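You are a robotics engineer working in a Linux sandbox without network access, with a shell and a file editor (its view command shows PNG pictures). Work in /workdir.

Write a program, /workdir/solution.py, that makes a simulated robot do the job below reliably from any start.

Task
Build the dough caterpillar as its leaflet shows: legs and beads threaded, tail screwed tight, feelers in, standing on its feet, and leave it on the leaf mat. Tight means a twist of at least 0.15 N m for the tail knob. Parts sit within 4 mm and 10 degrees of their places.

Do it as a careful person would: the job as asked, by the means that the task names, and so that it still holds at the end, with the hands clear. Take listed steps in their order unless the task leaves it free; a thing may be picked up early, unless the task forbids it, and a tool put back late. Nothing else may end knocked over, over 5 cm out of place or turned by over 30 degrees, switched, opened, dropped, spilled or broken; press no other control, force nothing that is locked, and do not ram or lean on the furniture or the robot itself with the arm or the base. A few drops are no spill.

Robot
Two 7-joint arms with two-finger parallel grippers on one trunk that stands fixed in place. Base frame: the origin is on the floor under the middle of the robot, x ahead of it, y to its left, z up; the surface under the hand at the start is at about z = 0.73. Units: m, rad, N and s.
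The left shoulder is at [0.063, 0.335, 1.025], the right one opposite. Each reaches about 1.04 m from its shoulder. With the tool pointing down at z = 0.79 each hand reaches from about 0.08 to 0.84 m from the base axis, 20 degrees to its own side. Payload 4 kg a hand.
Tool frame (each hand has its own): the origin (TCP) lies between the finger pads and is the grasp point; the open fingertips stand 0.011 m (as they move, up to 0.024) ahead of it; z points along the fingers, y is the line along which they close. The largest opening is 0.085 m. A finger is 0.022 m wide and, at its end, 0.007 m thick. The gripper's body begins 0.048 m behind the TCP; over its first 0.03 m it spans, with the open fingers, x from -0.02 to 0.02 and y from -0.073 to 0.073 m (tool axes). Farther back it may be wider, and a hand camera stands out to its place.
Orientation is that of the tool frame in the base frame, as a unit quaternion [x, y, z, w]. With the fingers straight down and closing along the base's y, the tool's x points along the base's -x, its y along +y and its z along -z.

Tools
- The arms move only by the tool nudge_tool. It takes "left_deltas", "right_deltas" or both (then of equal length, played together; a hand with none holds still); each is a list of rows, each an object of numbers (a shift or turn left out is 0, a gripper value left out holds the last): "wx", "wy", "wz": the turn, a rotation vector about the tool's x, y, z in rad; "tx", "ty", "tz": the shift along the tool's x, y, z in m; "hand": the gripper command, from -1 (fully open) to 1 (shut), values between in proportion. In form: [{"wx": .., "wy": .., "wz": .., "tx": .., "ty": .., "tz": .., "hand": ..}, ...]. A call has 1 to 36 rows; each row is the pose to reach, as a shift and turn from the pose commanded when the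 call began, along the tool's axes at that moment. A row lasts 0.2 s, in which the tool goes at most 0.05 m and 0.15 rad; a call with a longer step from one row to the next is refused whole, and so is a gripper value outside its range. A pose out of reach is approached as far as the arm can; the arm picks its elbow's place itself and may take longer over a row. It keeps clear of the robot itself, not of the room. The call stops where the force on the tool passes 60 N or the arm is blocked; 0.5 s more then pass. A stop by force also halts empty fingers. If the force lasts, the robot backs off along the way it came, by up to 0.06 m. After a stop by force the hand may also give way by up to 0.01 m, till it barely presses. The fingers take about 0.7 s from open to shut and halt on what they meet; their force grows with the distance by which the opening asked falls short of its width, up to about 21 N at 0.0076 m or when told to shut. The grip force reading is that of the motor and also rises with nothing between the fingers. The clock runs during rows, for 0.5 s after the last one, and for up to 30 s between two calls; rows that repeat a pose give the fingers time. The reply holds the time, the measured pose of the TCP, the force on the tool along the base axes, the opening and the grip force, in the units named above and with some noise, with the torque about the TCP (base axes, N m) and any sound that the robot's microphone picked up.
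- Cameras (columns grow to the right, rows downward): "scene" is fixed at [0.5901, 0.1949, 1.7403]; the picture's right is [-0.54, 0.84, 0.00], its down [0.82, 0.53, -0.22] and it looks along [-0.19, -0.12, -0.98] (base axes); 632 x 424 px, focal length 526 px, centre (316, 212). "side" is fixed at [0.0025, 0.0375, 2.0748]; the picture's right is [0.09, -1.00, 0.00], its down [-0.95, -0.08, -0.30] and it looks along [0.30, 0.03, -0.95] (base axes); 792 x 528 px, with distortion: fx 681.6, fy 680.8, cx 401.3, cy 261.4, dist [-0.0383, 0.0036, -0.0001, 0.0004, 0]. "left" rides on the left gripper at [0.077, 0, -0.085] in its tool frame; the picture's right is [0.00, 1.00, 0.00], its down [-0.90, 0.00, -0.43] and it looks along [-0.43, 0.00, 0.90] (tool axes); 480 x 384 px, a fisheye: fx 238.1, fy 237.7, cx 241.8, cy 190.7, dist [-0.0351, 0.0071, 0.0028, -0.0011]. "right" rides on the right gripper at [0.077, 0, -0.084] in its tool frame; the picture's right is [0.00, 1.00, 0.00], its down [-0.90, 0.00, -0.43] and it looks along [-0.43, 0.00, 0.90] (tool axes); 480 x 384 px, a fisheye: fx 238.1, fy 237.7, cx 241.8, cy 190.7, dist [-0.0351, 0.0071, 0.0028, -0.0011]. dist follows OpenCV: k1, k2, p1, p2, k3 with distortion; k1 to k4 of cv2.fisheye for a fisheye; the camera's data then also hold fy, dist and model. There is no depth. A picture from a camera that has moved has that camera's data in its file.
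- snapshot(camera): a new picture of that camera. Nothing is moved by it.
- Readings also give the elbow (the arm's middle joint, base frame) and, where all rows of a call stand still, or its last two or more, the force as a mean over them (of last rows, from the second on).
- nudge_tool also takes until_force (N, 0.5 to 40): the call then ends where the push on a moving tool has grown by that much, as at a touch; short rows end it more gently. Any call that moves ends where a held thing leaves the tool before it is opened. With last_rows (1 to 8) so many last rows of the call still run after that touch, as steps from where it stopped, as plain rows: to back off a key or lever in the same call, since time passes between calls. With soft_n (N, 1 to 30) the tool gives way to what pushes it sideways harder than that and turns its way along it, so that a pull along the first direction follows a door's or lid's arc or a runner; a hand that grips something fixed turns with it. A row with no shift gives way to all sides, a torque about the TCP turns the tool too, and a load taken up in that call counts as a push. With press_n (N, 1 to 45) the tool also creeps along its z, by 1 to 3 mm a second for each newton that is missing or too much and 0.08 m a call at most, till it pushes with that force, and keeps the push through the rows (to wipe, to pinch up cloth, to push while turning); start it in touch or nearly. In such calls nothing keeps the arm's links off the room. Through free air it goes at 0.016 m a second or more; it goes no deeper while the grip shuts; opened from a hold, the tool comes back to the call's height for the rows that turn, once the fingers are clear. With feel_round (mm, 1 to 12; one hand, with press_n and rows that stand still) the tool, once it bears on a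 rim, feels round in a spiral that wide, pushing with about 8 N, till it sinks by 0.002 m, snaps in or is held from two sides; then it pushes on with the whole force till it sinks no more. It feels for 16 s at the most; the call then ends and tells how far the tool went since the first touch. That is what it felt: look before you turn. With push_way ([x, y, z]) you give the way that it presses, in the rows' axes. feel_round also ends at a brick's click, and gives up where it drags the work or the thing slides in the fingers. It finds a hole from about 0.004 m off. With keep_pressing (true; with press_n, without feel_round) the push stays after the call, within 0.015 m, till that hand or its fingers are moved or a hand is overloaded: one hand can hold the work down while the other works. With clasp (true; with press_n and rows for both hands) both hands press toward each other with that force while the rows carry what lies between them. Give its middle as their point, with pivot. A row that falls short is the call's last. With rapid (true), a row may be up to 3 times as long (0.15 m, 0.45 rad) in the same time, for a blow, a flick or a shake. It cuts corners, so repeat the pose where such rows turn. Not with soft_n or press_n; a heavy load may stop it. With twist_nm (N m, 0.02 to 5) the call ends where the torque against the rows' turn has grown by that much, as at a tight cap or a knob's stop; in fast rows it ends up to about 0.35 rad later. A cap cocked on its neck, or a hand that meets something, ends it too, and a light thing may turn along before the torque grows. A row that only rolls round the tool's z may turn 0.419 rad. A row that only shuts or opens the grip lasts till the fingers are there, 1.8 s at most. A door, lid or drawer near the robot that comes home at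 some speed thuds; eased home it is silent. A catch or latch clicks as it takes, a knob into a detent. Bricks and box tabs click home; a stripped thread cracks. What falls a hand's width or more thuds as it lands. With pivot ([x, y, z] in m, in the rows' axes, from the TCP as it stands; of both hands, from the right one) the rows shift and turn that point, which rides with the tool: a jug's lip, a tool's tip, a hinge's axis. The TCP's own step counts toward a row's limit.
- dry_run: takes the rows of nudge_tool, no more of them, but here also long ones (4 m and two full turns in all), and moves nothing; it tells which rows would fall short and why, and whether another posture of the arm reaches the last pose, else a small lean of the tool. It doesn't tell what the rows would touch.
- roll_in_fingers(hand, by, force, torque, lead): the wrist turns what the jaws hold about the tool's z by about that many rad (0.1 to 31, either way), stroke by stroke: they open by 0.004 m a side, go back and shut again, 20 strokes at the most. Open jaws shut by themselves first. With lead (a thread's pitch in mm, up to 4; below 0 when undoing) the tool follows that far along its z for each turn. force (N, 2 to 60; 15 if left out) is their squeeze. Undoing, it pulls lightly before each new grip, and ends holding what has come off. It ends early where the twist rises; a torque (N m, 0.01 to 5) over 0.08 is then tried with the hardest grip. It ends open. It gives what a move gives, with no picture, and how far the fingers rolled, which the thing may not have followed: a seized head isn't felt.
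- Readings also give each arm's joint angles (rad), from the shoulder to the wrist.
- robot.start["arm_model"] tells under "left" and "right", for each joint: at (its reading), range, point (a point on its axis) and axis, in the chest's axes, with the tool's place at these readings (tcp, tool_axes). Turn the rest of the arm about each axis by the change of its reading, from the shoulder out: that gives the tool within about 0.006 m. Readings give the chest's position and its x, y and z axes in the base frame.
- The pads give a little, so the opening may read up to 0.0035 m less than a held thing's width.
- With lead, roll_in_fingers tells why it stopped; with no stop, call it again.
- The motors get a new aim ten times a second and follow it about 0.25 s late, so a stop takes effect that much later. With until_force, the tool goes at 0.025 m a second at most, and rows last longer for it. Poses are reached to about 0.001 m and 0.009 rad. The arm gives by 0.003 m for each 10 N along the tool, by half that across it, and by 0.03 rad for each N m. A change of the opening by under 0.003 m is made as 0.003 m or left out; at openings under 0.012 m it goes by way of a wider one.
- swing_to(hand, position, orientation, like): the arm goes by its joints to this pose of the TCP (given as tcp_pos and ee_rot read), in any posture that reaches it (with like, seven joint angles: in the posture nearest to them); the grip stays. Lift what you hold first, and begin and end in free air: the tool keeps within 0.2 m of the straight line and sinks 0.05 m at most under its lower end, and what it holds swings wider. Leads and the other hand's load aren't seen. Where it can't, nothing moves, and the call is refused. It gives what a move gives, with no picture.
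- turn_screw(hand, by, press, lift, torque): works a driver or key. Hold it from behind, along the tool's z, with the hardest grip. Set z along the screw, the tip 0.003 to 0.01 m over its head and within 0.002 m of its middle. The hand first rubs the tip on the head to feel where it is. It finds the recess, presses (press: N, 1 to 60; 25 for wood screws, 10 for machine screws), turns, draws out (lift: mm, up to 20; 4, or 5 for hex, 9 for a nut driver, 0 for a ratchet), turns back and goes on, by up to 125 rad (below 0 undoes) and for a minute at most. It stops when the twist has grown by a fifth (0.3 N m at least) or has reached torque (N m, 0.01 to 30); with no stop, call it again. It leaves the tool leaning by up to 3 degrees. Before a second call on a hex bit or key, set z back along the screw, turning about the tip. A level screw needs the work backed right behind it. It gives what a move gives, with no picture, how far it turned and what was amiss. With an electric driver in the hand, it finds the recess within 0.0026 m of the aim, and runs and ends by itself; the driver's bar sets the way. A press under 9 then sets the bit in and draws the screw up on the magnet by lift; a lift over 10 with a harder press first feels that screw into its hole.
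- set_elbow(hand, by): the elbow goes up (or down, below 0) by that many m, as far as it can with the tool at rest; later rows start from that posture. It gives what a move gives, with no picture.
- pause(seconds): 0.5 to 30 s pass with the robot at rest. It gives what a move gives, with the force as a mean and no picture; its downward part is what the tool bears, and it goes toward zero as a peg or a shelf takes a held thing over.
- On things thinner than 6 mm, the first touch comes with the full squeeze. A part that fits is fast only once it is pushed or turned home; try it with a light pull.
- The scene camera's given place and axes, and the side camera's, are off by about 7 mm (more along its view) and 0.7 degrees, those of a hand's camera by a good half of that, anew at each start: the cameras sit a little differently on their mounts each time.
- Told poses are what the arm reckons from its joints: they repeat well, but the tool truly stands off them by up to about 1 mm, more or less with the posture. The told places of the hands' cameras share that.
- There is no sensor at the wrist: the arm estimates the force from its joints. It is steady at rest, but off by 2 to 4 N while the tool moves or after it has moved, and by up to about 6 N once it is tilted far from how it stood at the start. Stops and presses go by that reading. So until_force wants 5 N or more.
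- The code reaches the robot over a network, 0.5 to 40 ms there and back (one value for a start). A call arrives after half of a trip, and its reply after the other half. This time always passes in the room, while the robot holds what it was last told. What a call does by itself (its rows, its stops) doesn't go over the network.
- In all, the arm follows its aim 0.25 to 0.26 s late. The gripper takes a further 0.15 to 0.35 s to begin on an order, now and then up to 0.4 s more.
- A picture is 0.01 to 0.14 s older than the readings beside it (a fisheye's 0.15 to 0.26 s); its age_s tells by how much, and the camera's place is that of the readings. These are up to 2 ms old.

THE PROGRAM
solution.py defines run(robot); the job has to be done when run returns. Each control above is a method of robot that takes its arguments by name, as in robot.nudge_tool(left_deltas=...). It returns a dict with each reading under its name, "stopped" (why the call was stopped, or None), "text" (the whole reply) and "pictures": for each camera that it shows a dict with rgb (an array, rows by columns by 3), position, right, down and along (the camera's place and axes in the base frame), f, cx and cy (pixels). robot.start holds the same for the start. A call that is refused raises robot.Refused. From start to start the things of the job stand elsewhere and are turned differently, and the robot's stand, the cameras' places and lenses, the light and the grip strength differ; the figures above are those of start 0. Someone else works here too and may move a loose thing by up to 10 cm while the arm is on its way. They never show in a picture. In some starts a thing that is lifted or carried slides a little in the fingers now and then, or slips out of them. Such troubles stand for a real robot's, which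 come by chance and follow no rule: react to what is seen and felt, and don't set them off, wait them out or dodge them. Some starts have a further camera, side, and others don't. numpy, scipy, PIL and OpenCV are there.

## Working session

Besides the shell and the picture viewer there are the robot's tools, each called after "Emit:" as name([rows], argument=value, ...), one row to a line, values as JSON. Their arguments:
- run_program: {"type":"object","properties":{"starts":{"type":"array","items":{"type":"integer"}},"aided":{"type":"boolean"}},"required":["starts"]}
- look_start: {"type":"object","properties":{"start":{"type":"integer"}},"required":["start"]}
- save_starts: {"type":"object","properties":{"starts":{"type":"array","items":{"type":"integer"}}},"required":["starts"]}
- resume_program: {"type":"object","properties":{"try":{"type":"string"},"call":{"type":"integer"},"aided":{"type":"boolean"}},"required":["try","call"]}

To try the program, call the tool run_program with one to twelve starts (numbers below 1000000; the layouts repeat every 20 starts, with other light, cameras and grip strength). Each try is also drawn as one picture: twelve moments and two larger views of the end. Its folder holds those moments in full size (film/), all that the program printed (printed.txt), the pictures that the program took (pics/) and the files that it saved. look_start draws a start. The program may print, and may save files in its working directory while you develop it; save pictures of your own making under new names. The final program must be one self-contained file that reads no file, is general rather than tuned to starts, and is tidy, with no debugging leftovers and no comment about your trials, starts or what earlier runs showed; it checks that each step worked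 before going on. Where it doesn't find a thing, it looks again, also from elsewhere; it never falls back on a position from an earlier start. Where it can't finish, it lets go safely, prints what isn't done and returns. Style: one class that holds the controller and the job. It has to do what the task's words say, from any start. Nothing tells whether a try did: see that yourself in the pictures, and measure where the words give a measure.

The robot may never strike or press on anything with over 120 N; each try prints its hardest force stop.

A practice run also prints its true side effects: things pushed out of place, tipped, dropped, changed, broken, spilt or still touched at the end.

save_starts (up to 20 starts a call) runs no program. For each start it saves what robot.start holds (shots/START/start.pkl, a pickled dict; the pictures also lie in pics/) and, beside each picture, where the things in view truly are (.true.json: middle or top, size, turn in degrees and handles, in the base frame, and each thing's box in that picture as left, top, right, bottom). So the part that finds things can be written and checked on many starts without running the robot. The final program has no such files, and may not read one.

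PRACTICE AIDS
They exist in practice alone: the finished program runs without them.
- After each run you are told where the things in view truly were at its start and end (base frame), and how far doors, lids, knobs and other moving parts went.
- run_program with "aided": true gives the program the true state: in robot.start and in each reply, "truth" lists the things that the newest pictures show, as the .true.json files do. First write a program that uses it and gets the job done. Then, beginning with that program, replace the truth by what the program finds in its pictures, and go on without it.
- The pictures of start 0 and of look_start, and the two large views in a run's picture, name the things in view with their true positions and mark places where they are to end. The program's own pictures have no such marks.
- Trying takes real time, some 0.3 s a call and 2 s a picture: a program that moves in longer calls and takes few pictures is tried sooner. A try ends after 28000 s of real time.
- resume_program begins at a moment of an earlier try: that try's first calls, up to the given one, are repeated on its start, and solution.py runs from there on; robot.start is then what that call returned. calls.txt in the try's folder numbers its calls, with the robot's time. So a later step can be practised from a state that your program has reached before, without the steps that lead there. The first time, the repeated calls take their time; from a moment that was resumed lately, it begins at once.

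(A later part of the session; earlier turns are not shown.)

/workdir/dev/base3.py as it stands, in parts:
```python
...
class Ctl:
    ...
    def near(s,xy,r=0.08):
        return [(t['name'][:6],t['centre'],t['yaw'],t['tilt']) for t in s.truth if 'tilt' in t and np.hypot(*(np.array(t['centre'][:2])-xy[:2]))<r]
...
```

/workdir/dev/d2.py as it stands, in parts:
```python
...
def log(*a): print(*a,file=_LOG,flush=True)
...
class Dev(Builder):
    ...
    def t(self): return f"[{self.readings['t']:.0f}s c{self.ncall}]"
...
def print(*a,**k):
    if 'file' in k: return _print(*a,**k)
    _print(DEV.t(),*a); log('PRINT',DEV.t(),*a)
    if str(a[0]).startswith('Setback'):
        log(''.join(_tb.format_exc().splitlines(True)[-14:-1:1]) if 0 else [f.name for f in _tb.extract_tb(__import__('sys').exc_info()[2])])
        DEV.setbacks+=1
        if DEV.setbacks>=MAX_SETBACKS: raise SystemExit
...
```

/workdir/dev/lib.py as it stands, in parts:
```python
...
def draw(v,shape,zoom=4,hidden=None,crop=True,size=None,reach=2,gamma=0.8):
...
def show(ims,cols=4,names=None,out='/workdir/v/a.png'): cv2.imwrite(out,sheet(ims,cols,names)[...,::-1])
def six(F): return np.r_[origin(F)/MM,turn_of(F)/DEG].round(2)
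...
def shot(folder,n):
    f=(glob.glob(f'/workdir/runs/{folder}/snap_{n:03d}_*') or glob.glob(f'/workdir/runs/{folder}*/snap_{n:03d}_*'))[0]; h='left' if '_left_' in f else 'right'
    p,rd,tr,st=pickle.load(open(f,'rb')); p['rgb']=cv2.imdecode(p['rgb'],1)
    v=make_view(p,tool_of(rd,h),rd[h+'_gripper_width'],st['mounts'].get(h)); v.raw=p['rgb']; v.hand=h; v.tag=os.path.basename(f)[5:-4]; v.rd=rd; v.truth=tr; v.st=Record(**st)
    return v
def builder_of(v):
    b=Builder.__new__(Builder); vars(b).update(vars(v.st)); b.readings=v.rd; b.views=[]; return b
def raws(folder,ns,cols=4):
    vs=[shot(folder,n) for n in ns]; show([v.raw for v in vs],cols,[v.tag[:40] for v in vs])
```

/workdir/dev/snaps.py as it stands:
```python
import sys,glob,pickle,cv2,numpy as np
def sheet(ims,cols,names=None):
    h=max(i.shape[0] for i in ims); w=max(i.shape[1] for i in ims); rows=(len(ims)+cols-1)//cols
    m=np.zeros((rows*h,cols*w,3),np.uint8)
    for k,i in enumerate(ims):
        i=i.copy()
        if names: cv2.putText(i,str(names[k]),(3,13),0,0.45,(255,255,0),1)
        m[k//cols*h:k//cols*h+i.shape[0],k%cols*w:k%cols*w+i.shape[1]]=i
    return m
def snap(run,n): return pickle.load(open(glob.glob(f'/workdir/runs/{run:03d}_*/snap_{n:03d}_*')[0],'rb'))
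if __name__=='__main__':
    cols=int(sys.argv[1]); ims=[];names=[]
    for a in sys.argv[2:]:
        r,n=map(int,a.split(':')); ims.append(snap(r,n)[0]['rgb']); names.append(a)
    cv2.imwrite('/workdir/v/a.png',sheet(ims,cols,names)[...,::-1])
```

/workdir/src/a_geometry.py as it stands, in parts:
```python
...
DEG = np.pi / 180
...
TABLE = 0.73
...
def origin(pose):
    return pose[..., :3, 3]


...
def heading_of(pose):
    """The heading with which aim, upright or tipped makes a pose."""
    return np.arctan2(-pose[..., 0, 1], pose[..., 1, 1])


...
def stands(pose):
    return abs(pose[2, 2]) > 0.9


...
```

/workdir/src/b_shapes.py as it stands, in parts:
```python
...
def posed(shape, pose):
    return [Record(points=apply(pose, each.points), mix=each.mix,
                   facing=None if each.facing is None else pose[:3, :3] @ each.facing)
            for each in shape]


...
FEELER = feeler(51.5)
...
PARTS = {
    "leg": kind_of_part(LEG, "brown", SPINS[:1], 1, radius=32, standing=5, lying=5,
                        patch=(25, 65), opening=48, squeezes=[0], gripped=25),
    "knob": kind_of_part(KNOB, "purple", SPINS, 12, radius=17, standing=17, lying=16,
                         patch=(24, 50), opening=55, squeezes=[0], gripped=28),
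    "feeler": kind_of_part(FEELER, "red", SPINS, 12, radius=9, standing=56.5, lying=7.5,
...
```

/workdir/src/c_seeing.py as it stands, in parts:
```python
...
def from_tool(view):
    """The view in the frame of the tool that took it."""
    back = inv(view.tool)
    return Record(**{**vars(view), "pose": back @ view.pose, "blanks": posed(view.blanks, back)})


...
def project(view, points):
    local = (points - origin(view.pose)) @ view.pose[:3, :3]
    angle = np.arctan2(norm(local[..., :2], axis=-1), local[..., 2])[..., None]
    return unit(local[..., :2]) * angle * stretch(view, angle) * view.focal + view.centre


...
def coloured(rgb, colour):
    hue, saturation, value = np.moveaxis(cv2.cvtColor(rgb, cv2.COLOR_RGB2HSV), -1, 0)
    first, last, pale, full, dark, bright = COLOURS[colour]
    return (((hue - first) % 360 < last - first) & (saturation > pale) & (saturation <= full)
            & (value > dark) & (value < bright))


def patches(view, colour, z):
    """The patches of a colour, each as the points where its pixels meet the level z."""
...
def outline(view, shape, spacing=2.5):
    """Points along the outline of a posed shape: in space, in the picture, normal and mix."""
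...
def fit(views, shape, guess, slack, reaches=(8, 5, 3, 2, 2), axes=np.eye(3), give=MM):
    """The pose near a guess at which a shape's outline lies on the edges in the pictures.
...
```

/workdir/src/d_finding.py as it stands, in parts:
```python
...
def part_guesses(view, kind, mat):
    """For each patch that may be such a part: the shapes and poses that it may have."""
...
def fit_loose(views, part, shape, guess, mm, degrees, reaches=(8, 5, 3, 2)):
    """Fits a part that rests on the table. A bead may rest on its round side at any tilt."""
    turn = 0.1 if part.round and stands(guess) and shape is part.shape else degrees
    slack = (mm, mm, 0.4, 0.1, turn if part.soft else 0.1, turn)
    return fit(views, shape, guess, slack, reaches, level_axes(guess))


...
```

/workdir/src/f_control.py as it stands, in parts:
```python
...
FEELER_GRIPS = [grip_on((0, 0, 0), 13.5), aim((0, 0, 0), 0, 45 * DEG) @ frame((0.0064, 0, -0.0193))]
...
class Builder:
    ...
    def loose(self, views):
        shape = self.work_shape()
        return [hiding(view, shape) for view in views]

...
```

```bash
cd /workdir; cat > /tmp/a.py <<'E'
exec(open('dev/lib.py').read())
raws('053_start34',[129,130,131,132,133,134],3)
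for n in (129,130,131,132,133):
    v=shot('053_start34',n); print(n,origin(v.tool),round(heading_of(v.tool)/DEG),[(t['centre'],t.get('tilt'),t['yaw']) for t in v.truth if t['name']=='feeler'], v.rd['left_contact_force'])
E
python3 /tmp/a.py
```

```text
129 [0.5924 0.3338 0.8001] -141 [([0.593, 0.334, 0.765], 0, 69.0), ([0.526, 0.165, 0.803], 3, 60.0)] [0.6, 0.0, 0.5]
130 [0.5492 0.2143 0.8719] 180 [([0.55, 0.212, 0.837], 6, 29.0), ([0.526, 0.165, 0.803], 3, 60.0)] [1.1, 0.8, 0.1]
131 [0.5454 0.1144 0.8708] 180 [([0.555, 0.113, 0.838], 16, 30.0), ([0.526, 0.165, 0.803], 3, 60.0)] [2.1, 0.4, -0.3]
132 [0.5404 0.1644 0.8577] 179 [([0.56, 0.162, 0.829], 33, 32.0), ([0.526, 0.165, 0.803], 3, 60.0)] [1.7, 0.1, 0.1]
133 [0.5406 0.1639 0.8459] 179 [([0.56, 0.162, 0.817], 33, 32.0), ([0.526, 0.165, 0.803], 3, 60.0)] [2.1, 0.6, -0.8]
```

View /workdir/v/a.png

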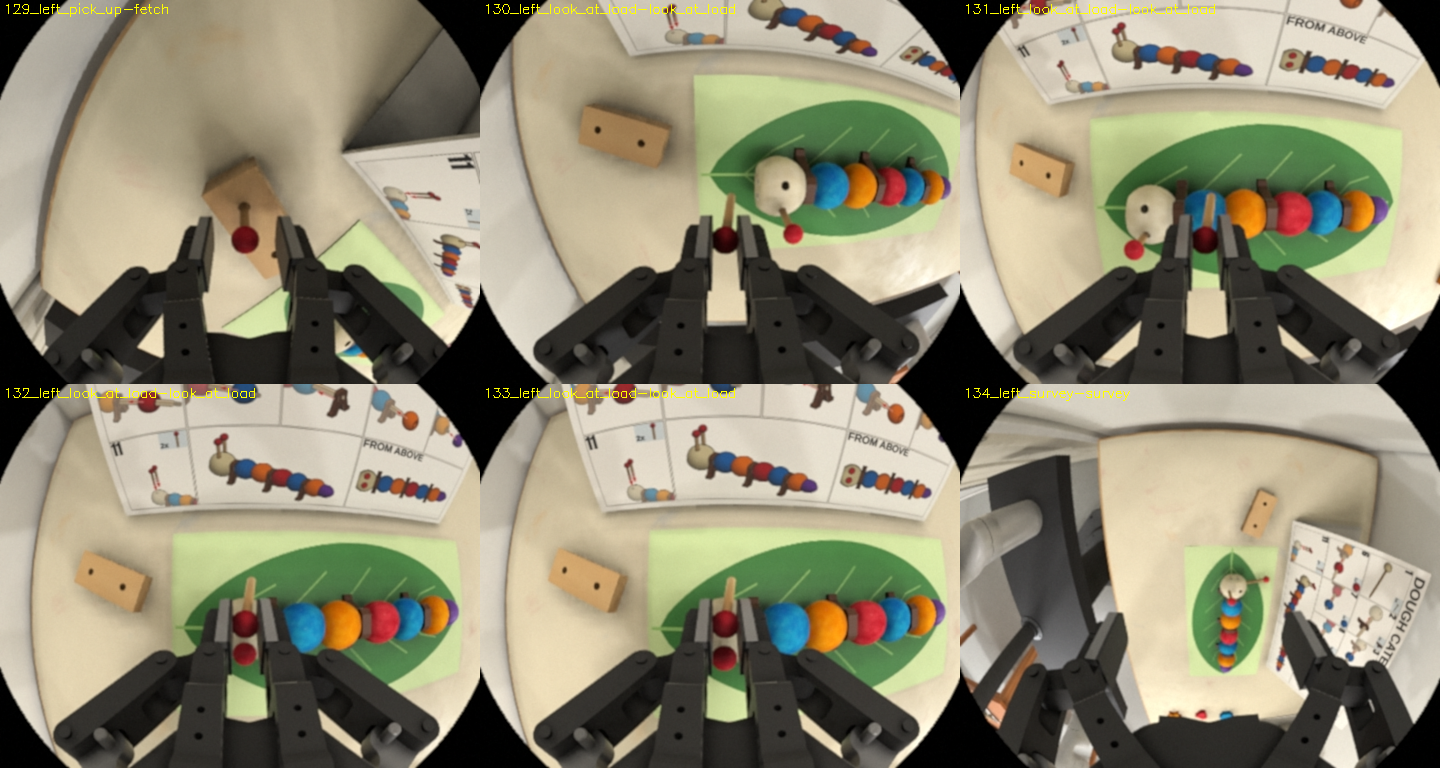

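```bash
cd /workdir; cat > dev/t57.py <<'E'
import glob,re,sys
import numpy as np
for d in sorted(glob.glob(f'runs/{sys.argv[1]}_start*')):
    kind=None; n=0; look=0
    for l in open(d+'/log.txt'):
        m=re.match(r'\s+plan (\w+) (\w+) .* lean (\d+)',l)
        if m: kind=m[1]+'/'+m[3]
        m=re.match(r'\s+look (\d+)',l)
        if m: look=m[1]
        m=re.match(r'\s+held ([\d.]+) \[(.*?)\] change \[(.*?)\] w (\S+) true-est \[(.*?)\] tilt (\S+) yaw (\S+) vs (\S+)',l)
        if m:
            h,c,t=(np.array(m[i].split(),float) for i in (2,3,5)); n+=1
            if abs(c).max()>1.5 or np.linalg.norm(t[:2])>2.2 or abs(t[2])>2.5 or float(m[1])<0.45 or (m[6] not in('None',) and 3<float(m[6])<177): print(d[9:],look,kind,m[1],'held',h,'chg',c,'err',t,'tilt',m[6])
    print(d,n)
E
python3 dev/t57.py 053 | cut -c1-200
```

```text
runs/053_start12 11
start25 53 blue/40 0.38 held [ 0.4 -0.  -0.6 -0.  -0.8  0. ] chg [ 0.1 -0.   0.5 -0.  -0.8  0. ] err [-0.16  0.05 -1.37] tilt 0
start25 55 blue/40 0.43 held [ 0.4  0.  -0.5  0.  -0.8 -0. ] chg [ 0.  0.  0.  0. -0. -0.] err [ 0.01  0.33 -0.72] tilt 1
start25 56 blue/40 0.41 held [ 0.4  0.  -0.5  0.  -0.8 -0. ] chg [ 0.  0. -0.  0. -0. -0.] err [-0.58 -0.18 -0.92] tilt 1
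start25 57 blue/40 0.39 held [ 0.4  0.  -0.5  0.  -0.8 -0. ] chg [0. 0. 0. 0. 0. 0.] err [-0.57 -0.58 -0.93] tilt 1
start25 78 leg/40 0.56 held [-0.1 -0.2 -0.9  0.1  3.8 -0.1] chg [ 0.  -0.2 -0.5  0.1  3.8 -0.1] err [-0.06  1.03 -0.15] tilt 3
runs/053_start25 36
start27 13 leg/40 0.55 held [ 0.1 -0.2 -0.7  0.   6.1 -0.1] chg [ 0.1 -0.2 -0.9  0.   6.1 -0.1] err [ 0.27 -0.03 -0.03] tilt 6
start27 62 red/40 0.17 held [ 0.6 -0.  -1.7 -0.1 -0.9 -0. ] chg [ 0.1 -0.1 -1.6 -0.1 -0.8 -0. ] err [-0.39 -0.25 -0.42] tilt 0
runs/053_start27 23
start3 29 leg/0 0.45 held [ 0.8 -0.   1.6  0.2 -4.7 -0.2] chg [ 1.  -0.   1.9  0.2 -4.7 -0.2] err [-0.21 -0.46 -1.52] tilt 4
start3 48 leg/0 0.31 held [ 0.7  0.   0.2 -0.   2.3 -0.2] chg [ 0.9  0.  -0.3 -0.   2.3 -0.2] err [ 0.09  0.3  -1.3 ] tilt 4
runs/053_start3 17
start34 14 leg/40 0.80 held [ 0.2 -0.   0.8 -0.   0.2  0. ] chg [-0.  -0.  -0.  -0.   0.1  0. ] err [ 2.14 -1.1  -0.78] tilt 0
start34 40 leg/40 0.54 held [-0.2 -0.  -1.3  0.2  3.8 -0.1] chg [ 0.  -0.  -0.6  0.2  3.8 -0.1] err [ 0.19 -0.27 -0.94] tilt 4
start34 70 blue/40 0.34 held [ 0.2 -0.   0.7  0.  -0.8  0. ] chg [ 0.2 -0.   0.8  0.  -0.8  0. ] err [-0.86  0.1  -0.9 ] tilt 0
start34 130 feeler/0 0.10 held [  0.1   0.4   0.4   0.7 -16.1   0.1] chg [  0.1   0.4   0.4   0.7 -16.1   0.1] err [ 7.26 -1.66 -1.18] tilt 6
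start34 131 feeler/0 0.50 held [  0.2   0.2   0.5   0.7 -32.    0.2] chg [  0.2  -0.2   0.2   0.  -15.8   0.2] err [12.47 -1.32  0.35] tilt 16
start34 132 feeler/0 0.82 held [  0.2   0.2   0.5   0.7 -32.    0.2] chg [-0. -0. -0.  0. -0. -0.] err [12.44 -2.32  3.8 ] tilt 33
start34 133 feeler/0 0.81 held [  0.2   0.1   0.5   0.7 -32.    0.2] chg [ 0. -0. -0.  0.  0. -0.] err [12.24 -1.85  3.6 ] tilt 33
runs/053_start34 52
runs/053_start35 21
runs/053_start36 26
start37 131 feeler/0 0.55 held [-0.5 -0.1  0.5 -0.1  3.7 -0. ] chg [-0.1 -0.2 -0.7  0.1  3.9 -0. ] err [-1.27  0.16 -1.59] tilt 1
start37 132 feeler/0 0.65 held [-0.3  0.   0.7 -0.3 -0.3 -0. ] chg [ 0.1  0.1  0.2 -0.2 -3.9 -0. ] err [ 0.13  0.13 -1.38] tilt 5
start37 133 feeler/0 0.60 held [-0.3 -0.   0.5 -0.2  4.5 -0. ] chg [ 0.  -0.1 -0.2  0.1  4.7  0. ] err [-1.6   0.39 -1.04] tilt 1
start37 134 feeler/0 0.64 held [-0.2 -0.1  0.2 -0.2  0.4 -0. ] chg [ 0.1 -0.  -0.3  0.  -4.1 -0. ] err [-0.56 -0.57 -1.19] tilt 5
runs/053_start37 57
start38 69 leg/0 0.69 held [ 0.  -0.   1.3 -0.   2.1  0.2] chg [-0.3 -0.   1.  -0.   2.1  0.2] err [-0.43  0.5  -0.84] tilt 0
runs/053_start38 37
start39 34 blue/40 0.32 held [ 0.8 -0.   0.2  0.   0.  -0. ] chg [ 0. -0. -0.  0.  0. -0.] err [ 0.44  0.81 -0.25] tilt 0
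start39 35 blue/40 0.34 held [ 0.8 -0.   0.3 -0.   0.  -0. ] chg [ 0.  -0.   0.1 -0.   0.   0. ] err [ 0.16  0.12 -0.41] tilt 0
start39 36 blue/40 0.30 held [ 0.8 -0.   0.3  0.   0.1 -0. ] chg [ 0. -0. -0.  0.  0. -0.] err [-0.14  0.53 -0.7 ] tilt 0
start39 37 blue/40 0.27 held [ 0.8 -0.1  1.1  0.1 -0.7 -0. ] chg [ 0.  -0.1  0.8  0.1 -0.8 -0. ] err [-0.43  0.77 -0.94] tilt 0
start39 38 blue/40 0.30 held [ 0.8 -0.2  1.2  0.1 -0.8 -0. ] chg [ 0. -0.  0.  0. -0. -0.] err [ 0.38  0.78 -1.19] tilt 0
runs/053_start39 26
start6 17 leg/40 0.83 held [-0.4 -0.  -0.2 -0.1  0.1  0.1] chg [0. 0. 0. 0. 0. 0.] err [ 2.3  -0.64  0.53] tilt 0
start6 131 feeler/0 0.63 held [-0.4 -0.1 -0.  -0.4  5.6  0. ] chg [ 0.1  0.   0.2 -0.2  5.5  0. ] err [-1.    0.29 -0.68] tilt 3
start6 132 feeler/0 0.63 held [-0.2  0.1  1.1 -0.6  1.4  0.1] chg [ 0.1  0.2  1.1 -0.1 -4.3  0. ] err [-0.14 -0.18 -1.49] tilt 8
start6 133 feeler/0 0.54 held [-0.4 -0.1 -0.4 -0.6  4.4  0.1] chg [-0.2 -0.1 -1.4 -0.1  3.  -0. ] err [-0.51  0.26  0.16] tilt 4
start6 134 feeler/0 0.65 held [-0.4  0.  -0.4 -0.6  0.7  0. ] chg [ 0.   0.1 -0.   0.  -3.7 -0.1] err [ 0.48 -0.15  0.15] tilt 6
runs/053_start6 57
start9 13 leg/0 0.62 held [ 0.4  0.1  1.4 -0.  -1.6 -0.3] chg [ 1.   0.1  1.4 -0.  -1.6 -0.3] err [-1.17 -0.43 -1.53] tilt 0
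start9 83 leg/0 0.44 held [ 0.3  0.1  0.3 -0.   0.1  0. ] chg [-0. -0. -0. -0. -0.  0.] err [-1.2  -0.49  0.18] tilt 0
start9 118 feeler/0 0.72 held [-0.1 -0.1  0.4  0.1  0.1  0. ] chg [-0.  -0.  -0.  -0.  -0.1  0. ] err [-0.24  0.96 -0.9 ] tilt 7
start9 119 feeler/0 0.76 held [-0.1 -0.1  0.3  0.1  0.1  0. ] chg [-0. -0. -0.  0.  0.  0.] err [ 0.47  1.04 -0.9 ] tilt 7
start9 124 feeler/0 0.80 held [ 0.  -0.  -0.4 -0.   0.1 -0. ] chg [ 0.  -0.   0.  -0.   0.1 -0. ] err [ 0.79 -0.22 -0.2 ] tilt 7
start9 125 feeler/0 0.77 held [ 0.   0.  -0.4 -0.   0.2 -0. ] chg [-0.   0.  -0.  -0.   0.1 -0. ] err [ 1.07 -0.05 -0.5 ] tilt 8
start9 126 feeler/0 0.67 held [ 0.3  0.   1.6 -0.1  0.6  0. ] chg [ 0.3 -0.   2.  -0.1  0.4  0. ] err [ 0.65 -0.08 -3.02] tilt 8
start9 127 feeler/0 0.48 held [ 0.  -0.  -0.1  0.1  4.  -0. ] chg [-0.3 -0.  -1.7  0.1  3.4 -0. ] err [-1.27  0.06 -1.09] tilt 8
start9 128 feeler/0 0.76 held [-0.  -0.1  0.1  0.1  0.5  0. ] chg [-0.  -0.1  0.2  0.  -3.5  0. ] err [ 0.3  -0.98 -0.72] tilt 12
start9 129 feeler/0 0.64 held [-0.  -0.1  0.1  0.1  0.5  0. ] chg [ 0.  0. -0.  0. -0.  0.] err [ 0.99 -0.44 -1.29] tilt 8
runs/053_start9 55
```

```bash
cd /workdir; cat > dev/t58.py <<'E'
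exec(open('dev/lib.py').read())
ims=[];names=[]
for f,ns in (('053_start34',[122,130,131]),('053_start37',[131,132,133]),('053_start6',[131,132,133]),('053_start9',[126,127,129])):
    for n in ns:
        v=shot(f,n); near=from_tool(v); held=inv(FEELER_GRIPS[0])
        pose,score=fit([near],FEELER,held,(0.2,0.2,0.2,4,0.5,0.3),(8,5,3,2,2),held[:3,:3])
        print(f,n,six(inv(held)@pose),round(score,2),len(outline(near,posed(FEELER,pose)+near.blanks)[0]))
        ims.append(draw(near,posed(FEELER,pose),size=380)); names.append(f'{f} {n}')
show(ims,6,names)
E
python3 dev/t58.py
```

```text
053_start34 122 [ 0.04 -0.    0.03  0.06  0.07  0.  ] 0.79 47
053_start34 130 [-0.03  0.02 -0.02  6.04  0.12  0.01] 0.64 46
053_start34 131 [ 0.04  0.01  0.03  5.76 -0.06 -0.  ] 0.81 47
053_start37 131 [-0.   -0.04 -0.   -0.21 -0.   -0.  ] 0.57 50
053_start37 132 [ 0.04  0.03  0.03 -0.36 -0.08  0.  ] 0.79 50
053_start37 133 [ 0.01 -0.03  0.   -0.26 -0.01 -0.  ] 0.6 50
053_start6 131 [-0.01 -0.04 -0.01 -0.62 -0.07 -0.  ] 0.68 44
053_start6 132 [-0.03 -0.   -0.01 -0.5   0.07 -0.  ] 0.72 45
053_start6 133 [-0.01 -0.04 -0.01 -0.59 -0.05 -0.  ] 0.61 44
053_start9 126 [ 0.   -0.05  0.    0.03 -0.02  0.  ] 0.7 49
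053_start9 127 [-0.   -0.02 -0.   -0.03 -0.    0.  ] 0.59 49
053_start9 129 [ 0.   -0.01  0.    0.01 -0.01  0.  ] 0.62 49
```

View /workdir/v/a.png

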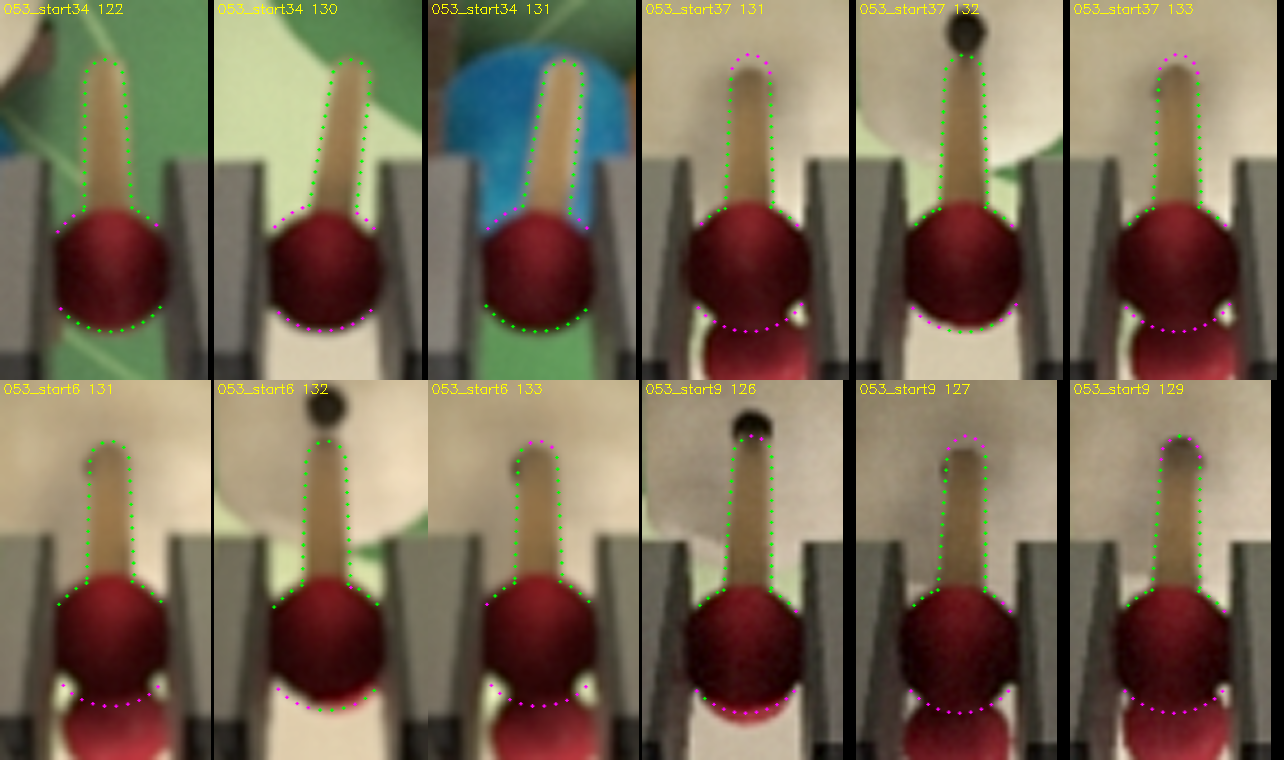

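```bash
cd /workdir; cat > dev/t59.py <<'E'
exec(open('dev/lib.py').read())
ims=[];names=[]
for n in (134,135):
    v=shot('053_start34',n); b=builder_of(v); lv=b.loose([v])[0]
    print([(t['centre'],t.get('tilt'),t['yaw']) for t in v.truth if t['name']=='feeler'])
    for options in part_guesses(lv,'feeler',b.mat):
        fits=[fit_loose([lv],PARTS['feeler'],shape,guess,8,15)+(shape,) for shape,guess in options]
        pose,score,shape=max(fits,key=lambda f:f[1]); print(n,six(pose)[:3],round(heading_of(pose)/DEG),stands(pose),round(score,2))
        ims.append(draw(lv,posed(shape,pose),size=300)); names.append(f'{n} {score:.2f}')
    ims.append(v.raw); names.append(str(n))
show(ims,5,names)
E
python3 dev/t59.py
```

```text
[([0.592, 0.162, 0.738], 85, 100.0), ([0.526, 0.165, 0.803], 1, 60.0)]
134 [798.31 198.64 737.49] -135 False 0.45
134 [695.86 105.92 737.51] 107 False 0.75
[([0.592, 0.162, 0.738], 85, 100.0), ([0.526, 0.165, 0.803], 1, 60.0)]
135 [700.37 -16.16 737.5 ] -103 False 0.56
```

View /workdir/v/a.png

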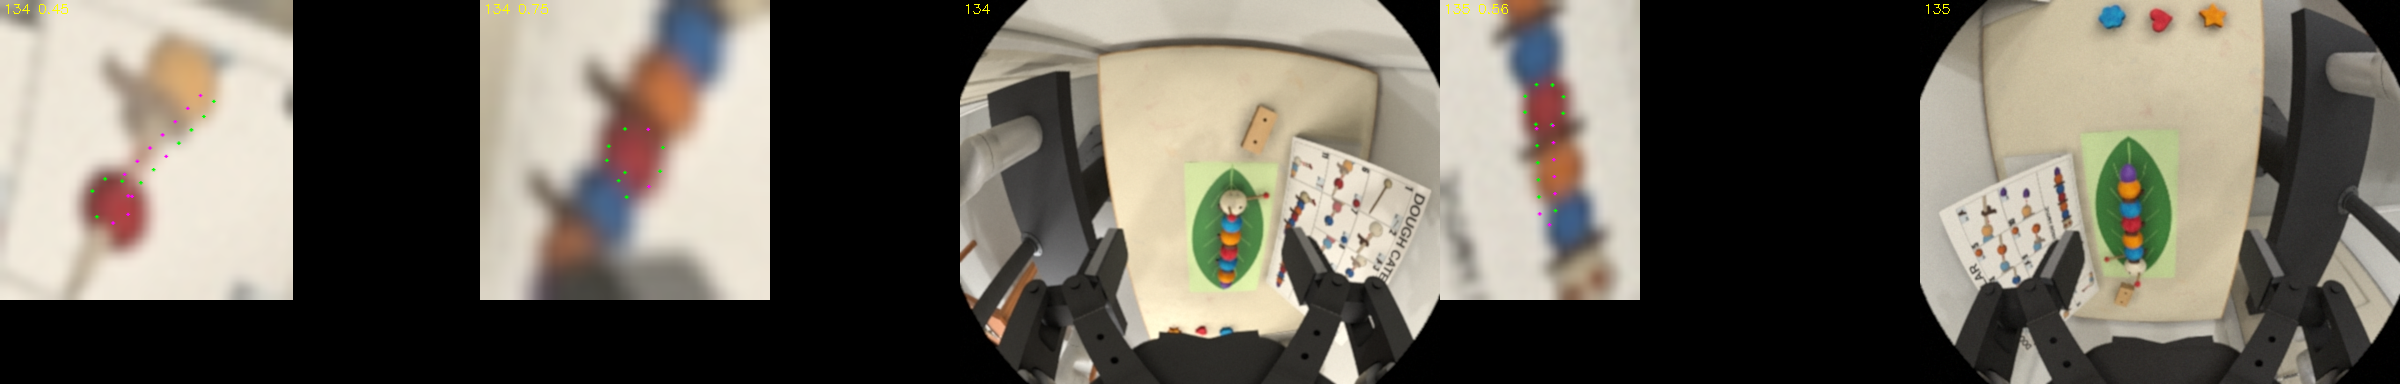

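```bash
cd /workdir; cat > dev/t59.py <<'E'
exec(open('dev/lib.py').read())
for f,n in (('053_start34',134),('053_start34',135),('053_start34',126),('053_start6',0),('053_start37',0)):
    v=shot(f,n)
    print(f,n,[(t['centre']) for t in v.truth if t['name']=='feeler'])
    for p in patches(v,'red',TABLE+0.0075):
        if p.middle[0]<0.75 and p.middle[1]>0.12: print('  ',p.middle,round(p.width*1000,1),len(p.points))
v=shot('053_start34',134); px=project(v,np.array([[0.613,0.166,0.7395]]))[0].astype(int); print(px)
c=v.rgb[px[1]-6:px[1]+7,px[0]-6:px[0]+7]; hsv=cv2.cvtColor(np.ascontiguousarray(c),cv2.COLOR_RGB2HSV)
np.set_printoptions(precision=2); print(hsv[...,0].round()); print(hsv[...,1]); print(coloured(np.ascontiguousarray(c),'red').astype(int))
E
python3 dev/t59.py
```

```text
053_start34 134 [[0.592, 0.162, 0.738], [0.526, 0.165, 0.803]]
053_start34 135 [[0.592, 0.162, 0.738], [0.526, 0.165, 0.803]]
053_start34 126 [[0.593, 0.334, 0.765], [0.526, 0.165, 0.803]]
   [0.6063 0.3273 0.7375] 13.6 35
053_start6 0 [[0.566, 0.348, 0.765], [0.556, 0.301, 0.765]]
   [0.5721 0.3431 0.7375] 13.6 37
   [0.5612 0.2917 0.7375] 13.2 34
053_start37 0 [[0.557, 0.343, 0.765], [0.527, 0.305, 0.765]]
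   [0.5676 0.3424 0.7375] 15.5 48
   [0.535  0.2996 0.7375] 14.7 43
[305 195]
[[ 88.  87.  86.  86.  86.  87.  88.  88.  86.  86.  88.  90.  91.]
 [ 87.  87.  86.  84.  83.  82.  82.  82.  82.  84.  87.  89.  91.]
 [ 86.  87.  86.  82.  76.  69.  61.  60.  65.  73.  81.  87.  90.]
 [ 84.  85.  82.  75.  59.  43.  33.  31.  36.  49.  68.  81.  87.]
 [ 79.  77.  71.  54.  36.  23.  15.  14.  18.  29.  47.  72.  84.]
 [ 66.  62.  52.  38.  23.  12.   5.   5.   9.  17.  34.  63.  82.]
 [ 51.  48.  42.  30.  17.   7.   1.   0.   4.  12.  28.  57.  80.]
 [ 44.  43.  38.  28.  16.   7.   2.   1.   4.  12.  28.  56.  79.]
 [ 46.  47.  44.  34.  22.  13.   8.   7.  10.  18.  36.  65.  82.]
 [ 61.  60.  59.  50.  37.  26.  19.  18.  21.  32.  54.  77.  86.]
 [ 80.  77.  75.  72.  63.  50.  41.  39.  44.  60.  76.  85.  87.]
 [ 93.  88.  86.  84.  81.  76.  72.  71.  75.  82.  87.  89.  88.]
 [100.  94.  90.  88.  88.  87.  87.  87.  87.  89.  91.  92.  90.]]
[[0.19 0.19 0.19 0.19 0.19 0.19 0.18 0.18 0.18 0.18 0.18 0.18 0.18]
 [0.2  0.2  0.19 0.19 0.19 0.19 0.18 0.18 0.18 0.18 0.18 0.18 0.18]
 [0.2  0.2  0.19 0.18 0.18 0.19 0.19 0.18 0.18 0.18 0.18 0.18 0.17]
 [0.2  0.2  0.19 0.18 0.18 0.25 0.32 0.33 0.28 0.22 0.18 0.18 0.17]
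 [0.2  0.2  0.19 0.2  0.28 0.4  0.51 0.53 0.45 0.33 0.21 0.18 0.18]
 [0.22 0.22 0.24 0.3  0.41 0.55 0.65 0.66 0.58 0.43 0.27 0.18 0.17]
 [0.28 0.3  0.32 0.38 0.48 0.59 0.66 0.68 0.62 0.46 0.3  0.18 0.17]
 [0.32 0.32 0.32 0.36 0.44 0.54 0.61 0.62 0.57 0.44 0.28 0.17 0.17]
 [0.28 0.27 0.27 0.3  0.36 0.44 0.49 0.5  0.46 0.35 0.23 0.16 0.17]
 [0.21 0.21 0.2  0.22 0.25 0.3  0.34 0.34 0.31 0.24 0.17 0.17 0.16]
 [0.21 0.19 0.19 0.18 0.17 0.19 0.21 0.22 0.2  0.16 0.16 0.17 0.16]
 [0.21 0.19 0.18 0.18 0.18 0.17 0.16 0.16 0.17 0.17 0.17 0.17 0.16]
 [0.22 0.19 0.18 0.18 0.18 0.17 0.17 0.17 0.17 0.17 0.17 0.17 0.16]]
[[0 0 0 0 0 0 0 0 0 0 0 0 0]
 [0 0 0 0 0 0 0 0 0 0 0 0 0]
 [0 0 0 0 0 0 0 0 0 0 0 0 0]
 [0 0 0 0 0 0 0 0 0 0 0 0 0]
 [0 0 0 0 0 0 0 0 0 0 0 0 0]
 [0 0 0 0 0 1 1 1 1 0 0 0 0]
 [0 0 0 0 0 1 1 1 1 0 0 0 0]
 [0 0 0 0 0 1 1 1 1 0 0 0 0]
 [0 0 0 0 0 0 0 0 0 0 0 0 0]
 [0 0 0 0 0 0 0 0 0 0 0 0 0]
 [0 0 0 0 0 0 0 0 0 0 0 0 0]
 [0 0 0 0 0 0 0 0 0 0 0 0 0]
 [0 0 0 0 0 0 0 0 0 0 0 0 0]]
```

```bash
cd /workdir; grep -n "PRINT" runs/053_start3/log.txt runs/053_start39/log.txt runs/053_start35/log.txt runs/053_start27/log.txt | cut -c1-150; tail -32 runs/053_start3/log.txt | cut -c1-220
```

```text
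runs/053_start3/log.txt:39:PRINT [143s c77] Setback: stopped in row 10 (right hand): the held thing left the tool; the commanded pose is now the measu
runs/053_start3/log.txt:65:PRINT [213s c117] Setback: stopped in row 10 (right hand): the held thing left the tool; the commanded pose is now the meas
runs/053_start3/log.txt:108:PRINT [327s c185] Setback: stopped in row 12 (right hand): the held thing left the tool; the commanded pose is now the mea
runs/053_start3/log.txt:130:PRINT [386s c212] Setback: the leg is no longer where it was.
runs/053_start3/log.txt:242:PRINT [695s c403] Setback: stopped in row 4 (right hand): the held thing left the tool; the commanded pose is now the meas
runs/053_start3/log.txt:264:PRINT [738s c429] Setback: the left hand doesn't get hold of its part.
runs/053_start39/log.txt:55:PRINT [196s c113] Setback: the right hand doesn't get hold of its part.
runs/053_start39/log.txt:72:PRINT [237s c140] Setback: the left hand doesn't get hold of its part.
runs/053_start39/log.txt:141:PRINT [398s c246] Setback: the left hand doesn't get hold of its part.
runs/053_start39/log.txt:227:PRINT [597s c381] Setback: the right hand doesn't get hold of its part.
runs/053_start39/log.txt:244:PRINT [633s c407] Setback: the right hand doesn't get hold of its part.
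runs/053_start39/log.txt:258:PRINT [664s c424] Setback: the blue is no longer where it was.
runs/053_start35/log.txt:63:PRINT [221s c121] Setback: the right hand doesn't get hold of its part.
runs/053_start35/log.txt:81:PRINT [260s c147] Setback: the left hand doesn't get hold of its part.
runs/053_start35/log.txt:95:PRINT [293s c164] Setback: the blue is no longer where it was.
runs/053_start35/log.txt:170:PRINT [470s c277] Setback: stopped in row 5 (right hand): the held thing left the tool; the commanded pose is now the mea
runs/053_start35/log.txt:229:PRINT [625s c374] Setback: the right hand doesn't get hold of its part.
runs/053_start35/log.txt:246:PRINT [664s c401] Setback: the right hand doesn't get hold of its part.
runs/053_start27/log.txt:83:PRINT [277s c161] Setback: stopped in row 1 (right hand): the held thing left the tool; the commanded pose is now the meas
runs/053_start27/log.txt:175:PRINT [515s c312] Setback: stopped in row 1 (right hand): the held thing left the tool; the commanded pose is now the mea
runs/053_start27/log.txt:194:PRINT [572s c348] Setback: the right hand has lost its part.
runs/053_start27/log.txt:216:PRINT [622s c374] Setback: the right hand doesn't get hold of its part.
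runs/053_start27/log.txt:240:PRINT [682s c407] Setback: stopped in row 1 (right hand): the held thing left the tool; the commanded pose is now the mea
runs/053_start27/log.txt:263:PRINT [736s c433] Setback: the right hand doesn't get hold of its part.
      find_parts leg 1 views: [([488.2, -16.5], 0, 'up')]
    look 79 [687s c394] right pick_up<fetch
      fit pick_up score 0.85 shift [0.12 0.01 0.1 ] turn [ 0.    0.02 -0.12] -> [487.97 -16.43 737.66]
      grip [689s c396] right pick_up 0.0 -> 0.0279 32.6
      force [693s c400] right 33.03 0.0279
      [694s c401] nudge_tool deliver<bring right [0.4756, -0.0168, 0.8327] F [-0.6, -1.3, 0.0] w 0.0 ['stopped in row 4 (right hand): the held thing left the tool; the commanded pose is now the measured one']
    look 80 [695s c403] right deliver<bring
PRINT [695s c403] Setback: stopped in row 4 (right hand): the held thing left the tool; the commanded pose is now the measured one.
['build', 'thread', 'bring', 'deliver', 'move', 'play', 'play']
    look 81 [711s c410] left survey<survey
    look 82 [712s c412] right survey<survey
SURVEY [712s c412] 12:29:05 count 3 body [491.67 101.23 752.38] 1.1 squared False tight False feelers [] mat [534.8  39.9   0.1] leaflet 0.054 next ['setting up the head']
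    look 83 [714s c414] left survey<survey
    look 84 [715s c416] right survey<survey
SURVEY [715s c416] 12:29:14 count 3 body [491.67 101.23 752.38] 1.1 squared True tight False feelers [] mat [534.8  39.9   0.1] leaflet 0.054 next ['threading the legs and beads']
      find_parts leg 2 views: [([482.2, -16.1], 0, 'up'), ([469.1, 389.9], 144, 'up')]
    plan leg right cost 5.2 toll 0.0 from [482.22 -16.13] heading -0 lean 40 to [ 491.67  101.23 1011.38] heading 1 
    plan leg right cost 1.9 toll 0.0 from [590.1  -99.98] heading 0 lean 40 to [ 491.67  101.23 1011.38] heading 1 
    plan leg right cost 9.9 toll 0.0 from [ 485.1  -100.22] heading 0 lean 40 to [ 491.67  101.23 1011.38] heading 1 high
    plan leg right cost 1.8 toll 0.0 from [354.7   79.49] heading 0 lean 40 to [ 491.67  101.23 1011.38] heading 1 
    plan leg right cost 17.7 toll 0.0 from [ 375.15 -120.47] heading 0 lean 40 to [ 491.67  101.23 1011.38] heading 1 high
    plan leg left cost 2.9 toll 1.8 from [469.13 389.91] heading -36 lean 0 to [354.7   79.49 810.  ] heading -180 
    plan leg left cost 2.9 toll 1.8 from [469.13 389.91] heading -36 lean 0 to [354.7   79.49 810.  ] heading -180 
    plan leg left cost 2.9 toll 1.8 from [469.13 389.91] heading -36 lean 0 to [354.7   79.49 810.  ] heading -180 
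    look 85 [728s c420] left fetch<put_by
      find_parts leg 1 views: [([469.0, 389.8], 145, 'up')]
    look 86 [732s c424] left pick_up<fetch
      fit pick_up score 0.00 shift [-0.  0. -0.] turn [ 0. -0. -0.] -> [468.99 389.8  734.97]
      force [738s c429] left 26.57 0.0
PRINT [738s c429] Setback: the left hand doesn't get hold of its part.
['build', 'thread', 'bring', 'put_by', 'fetch', 'pick_up']
END [738s c429] 12:29:47
```

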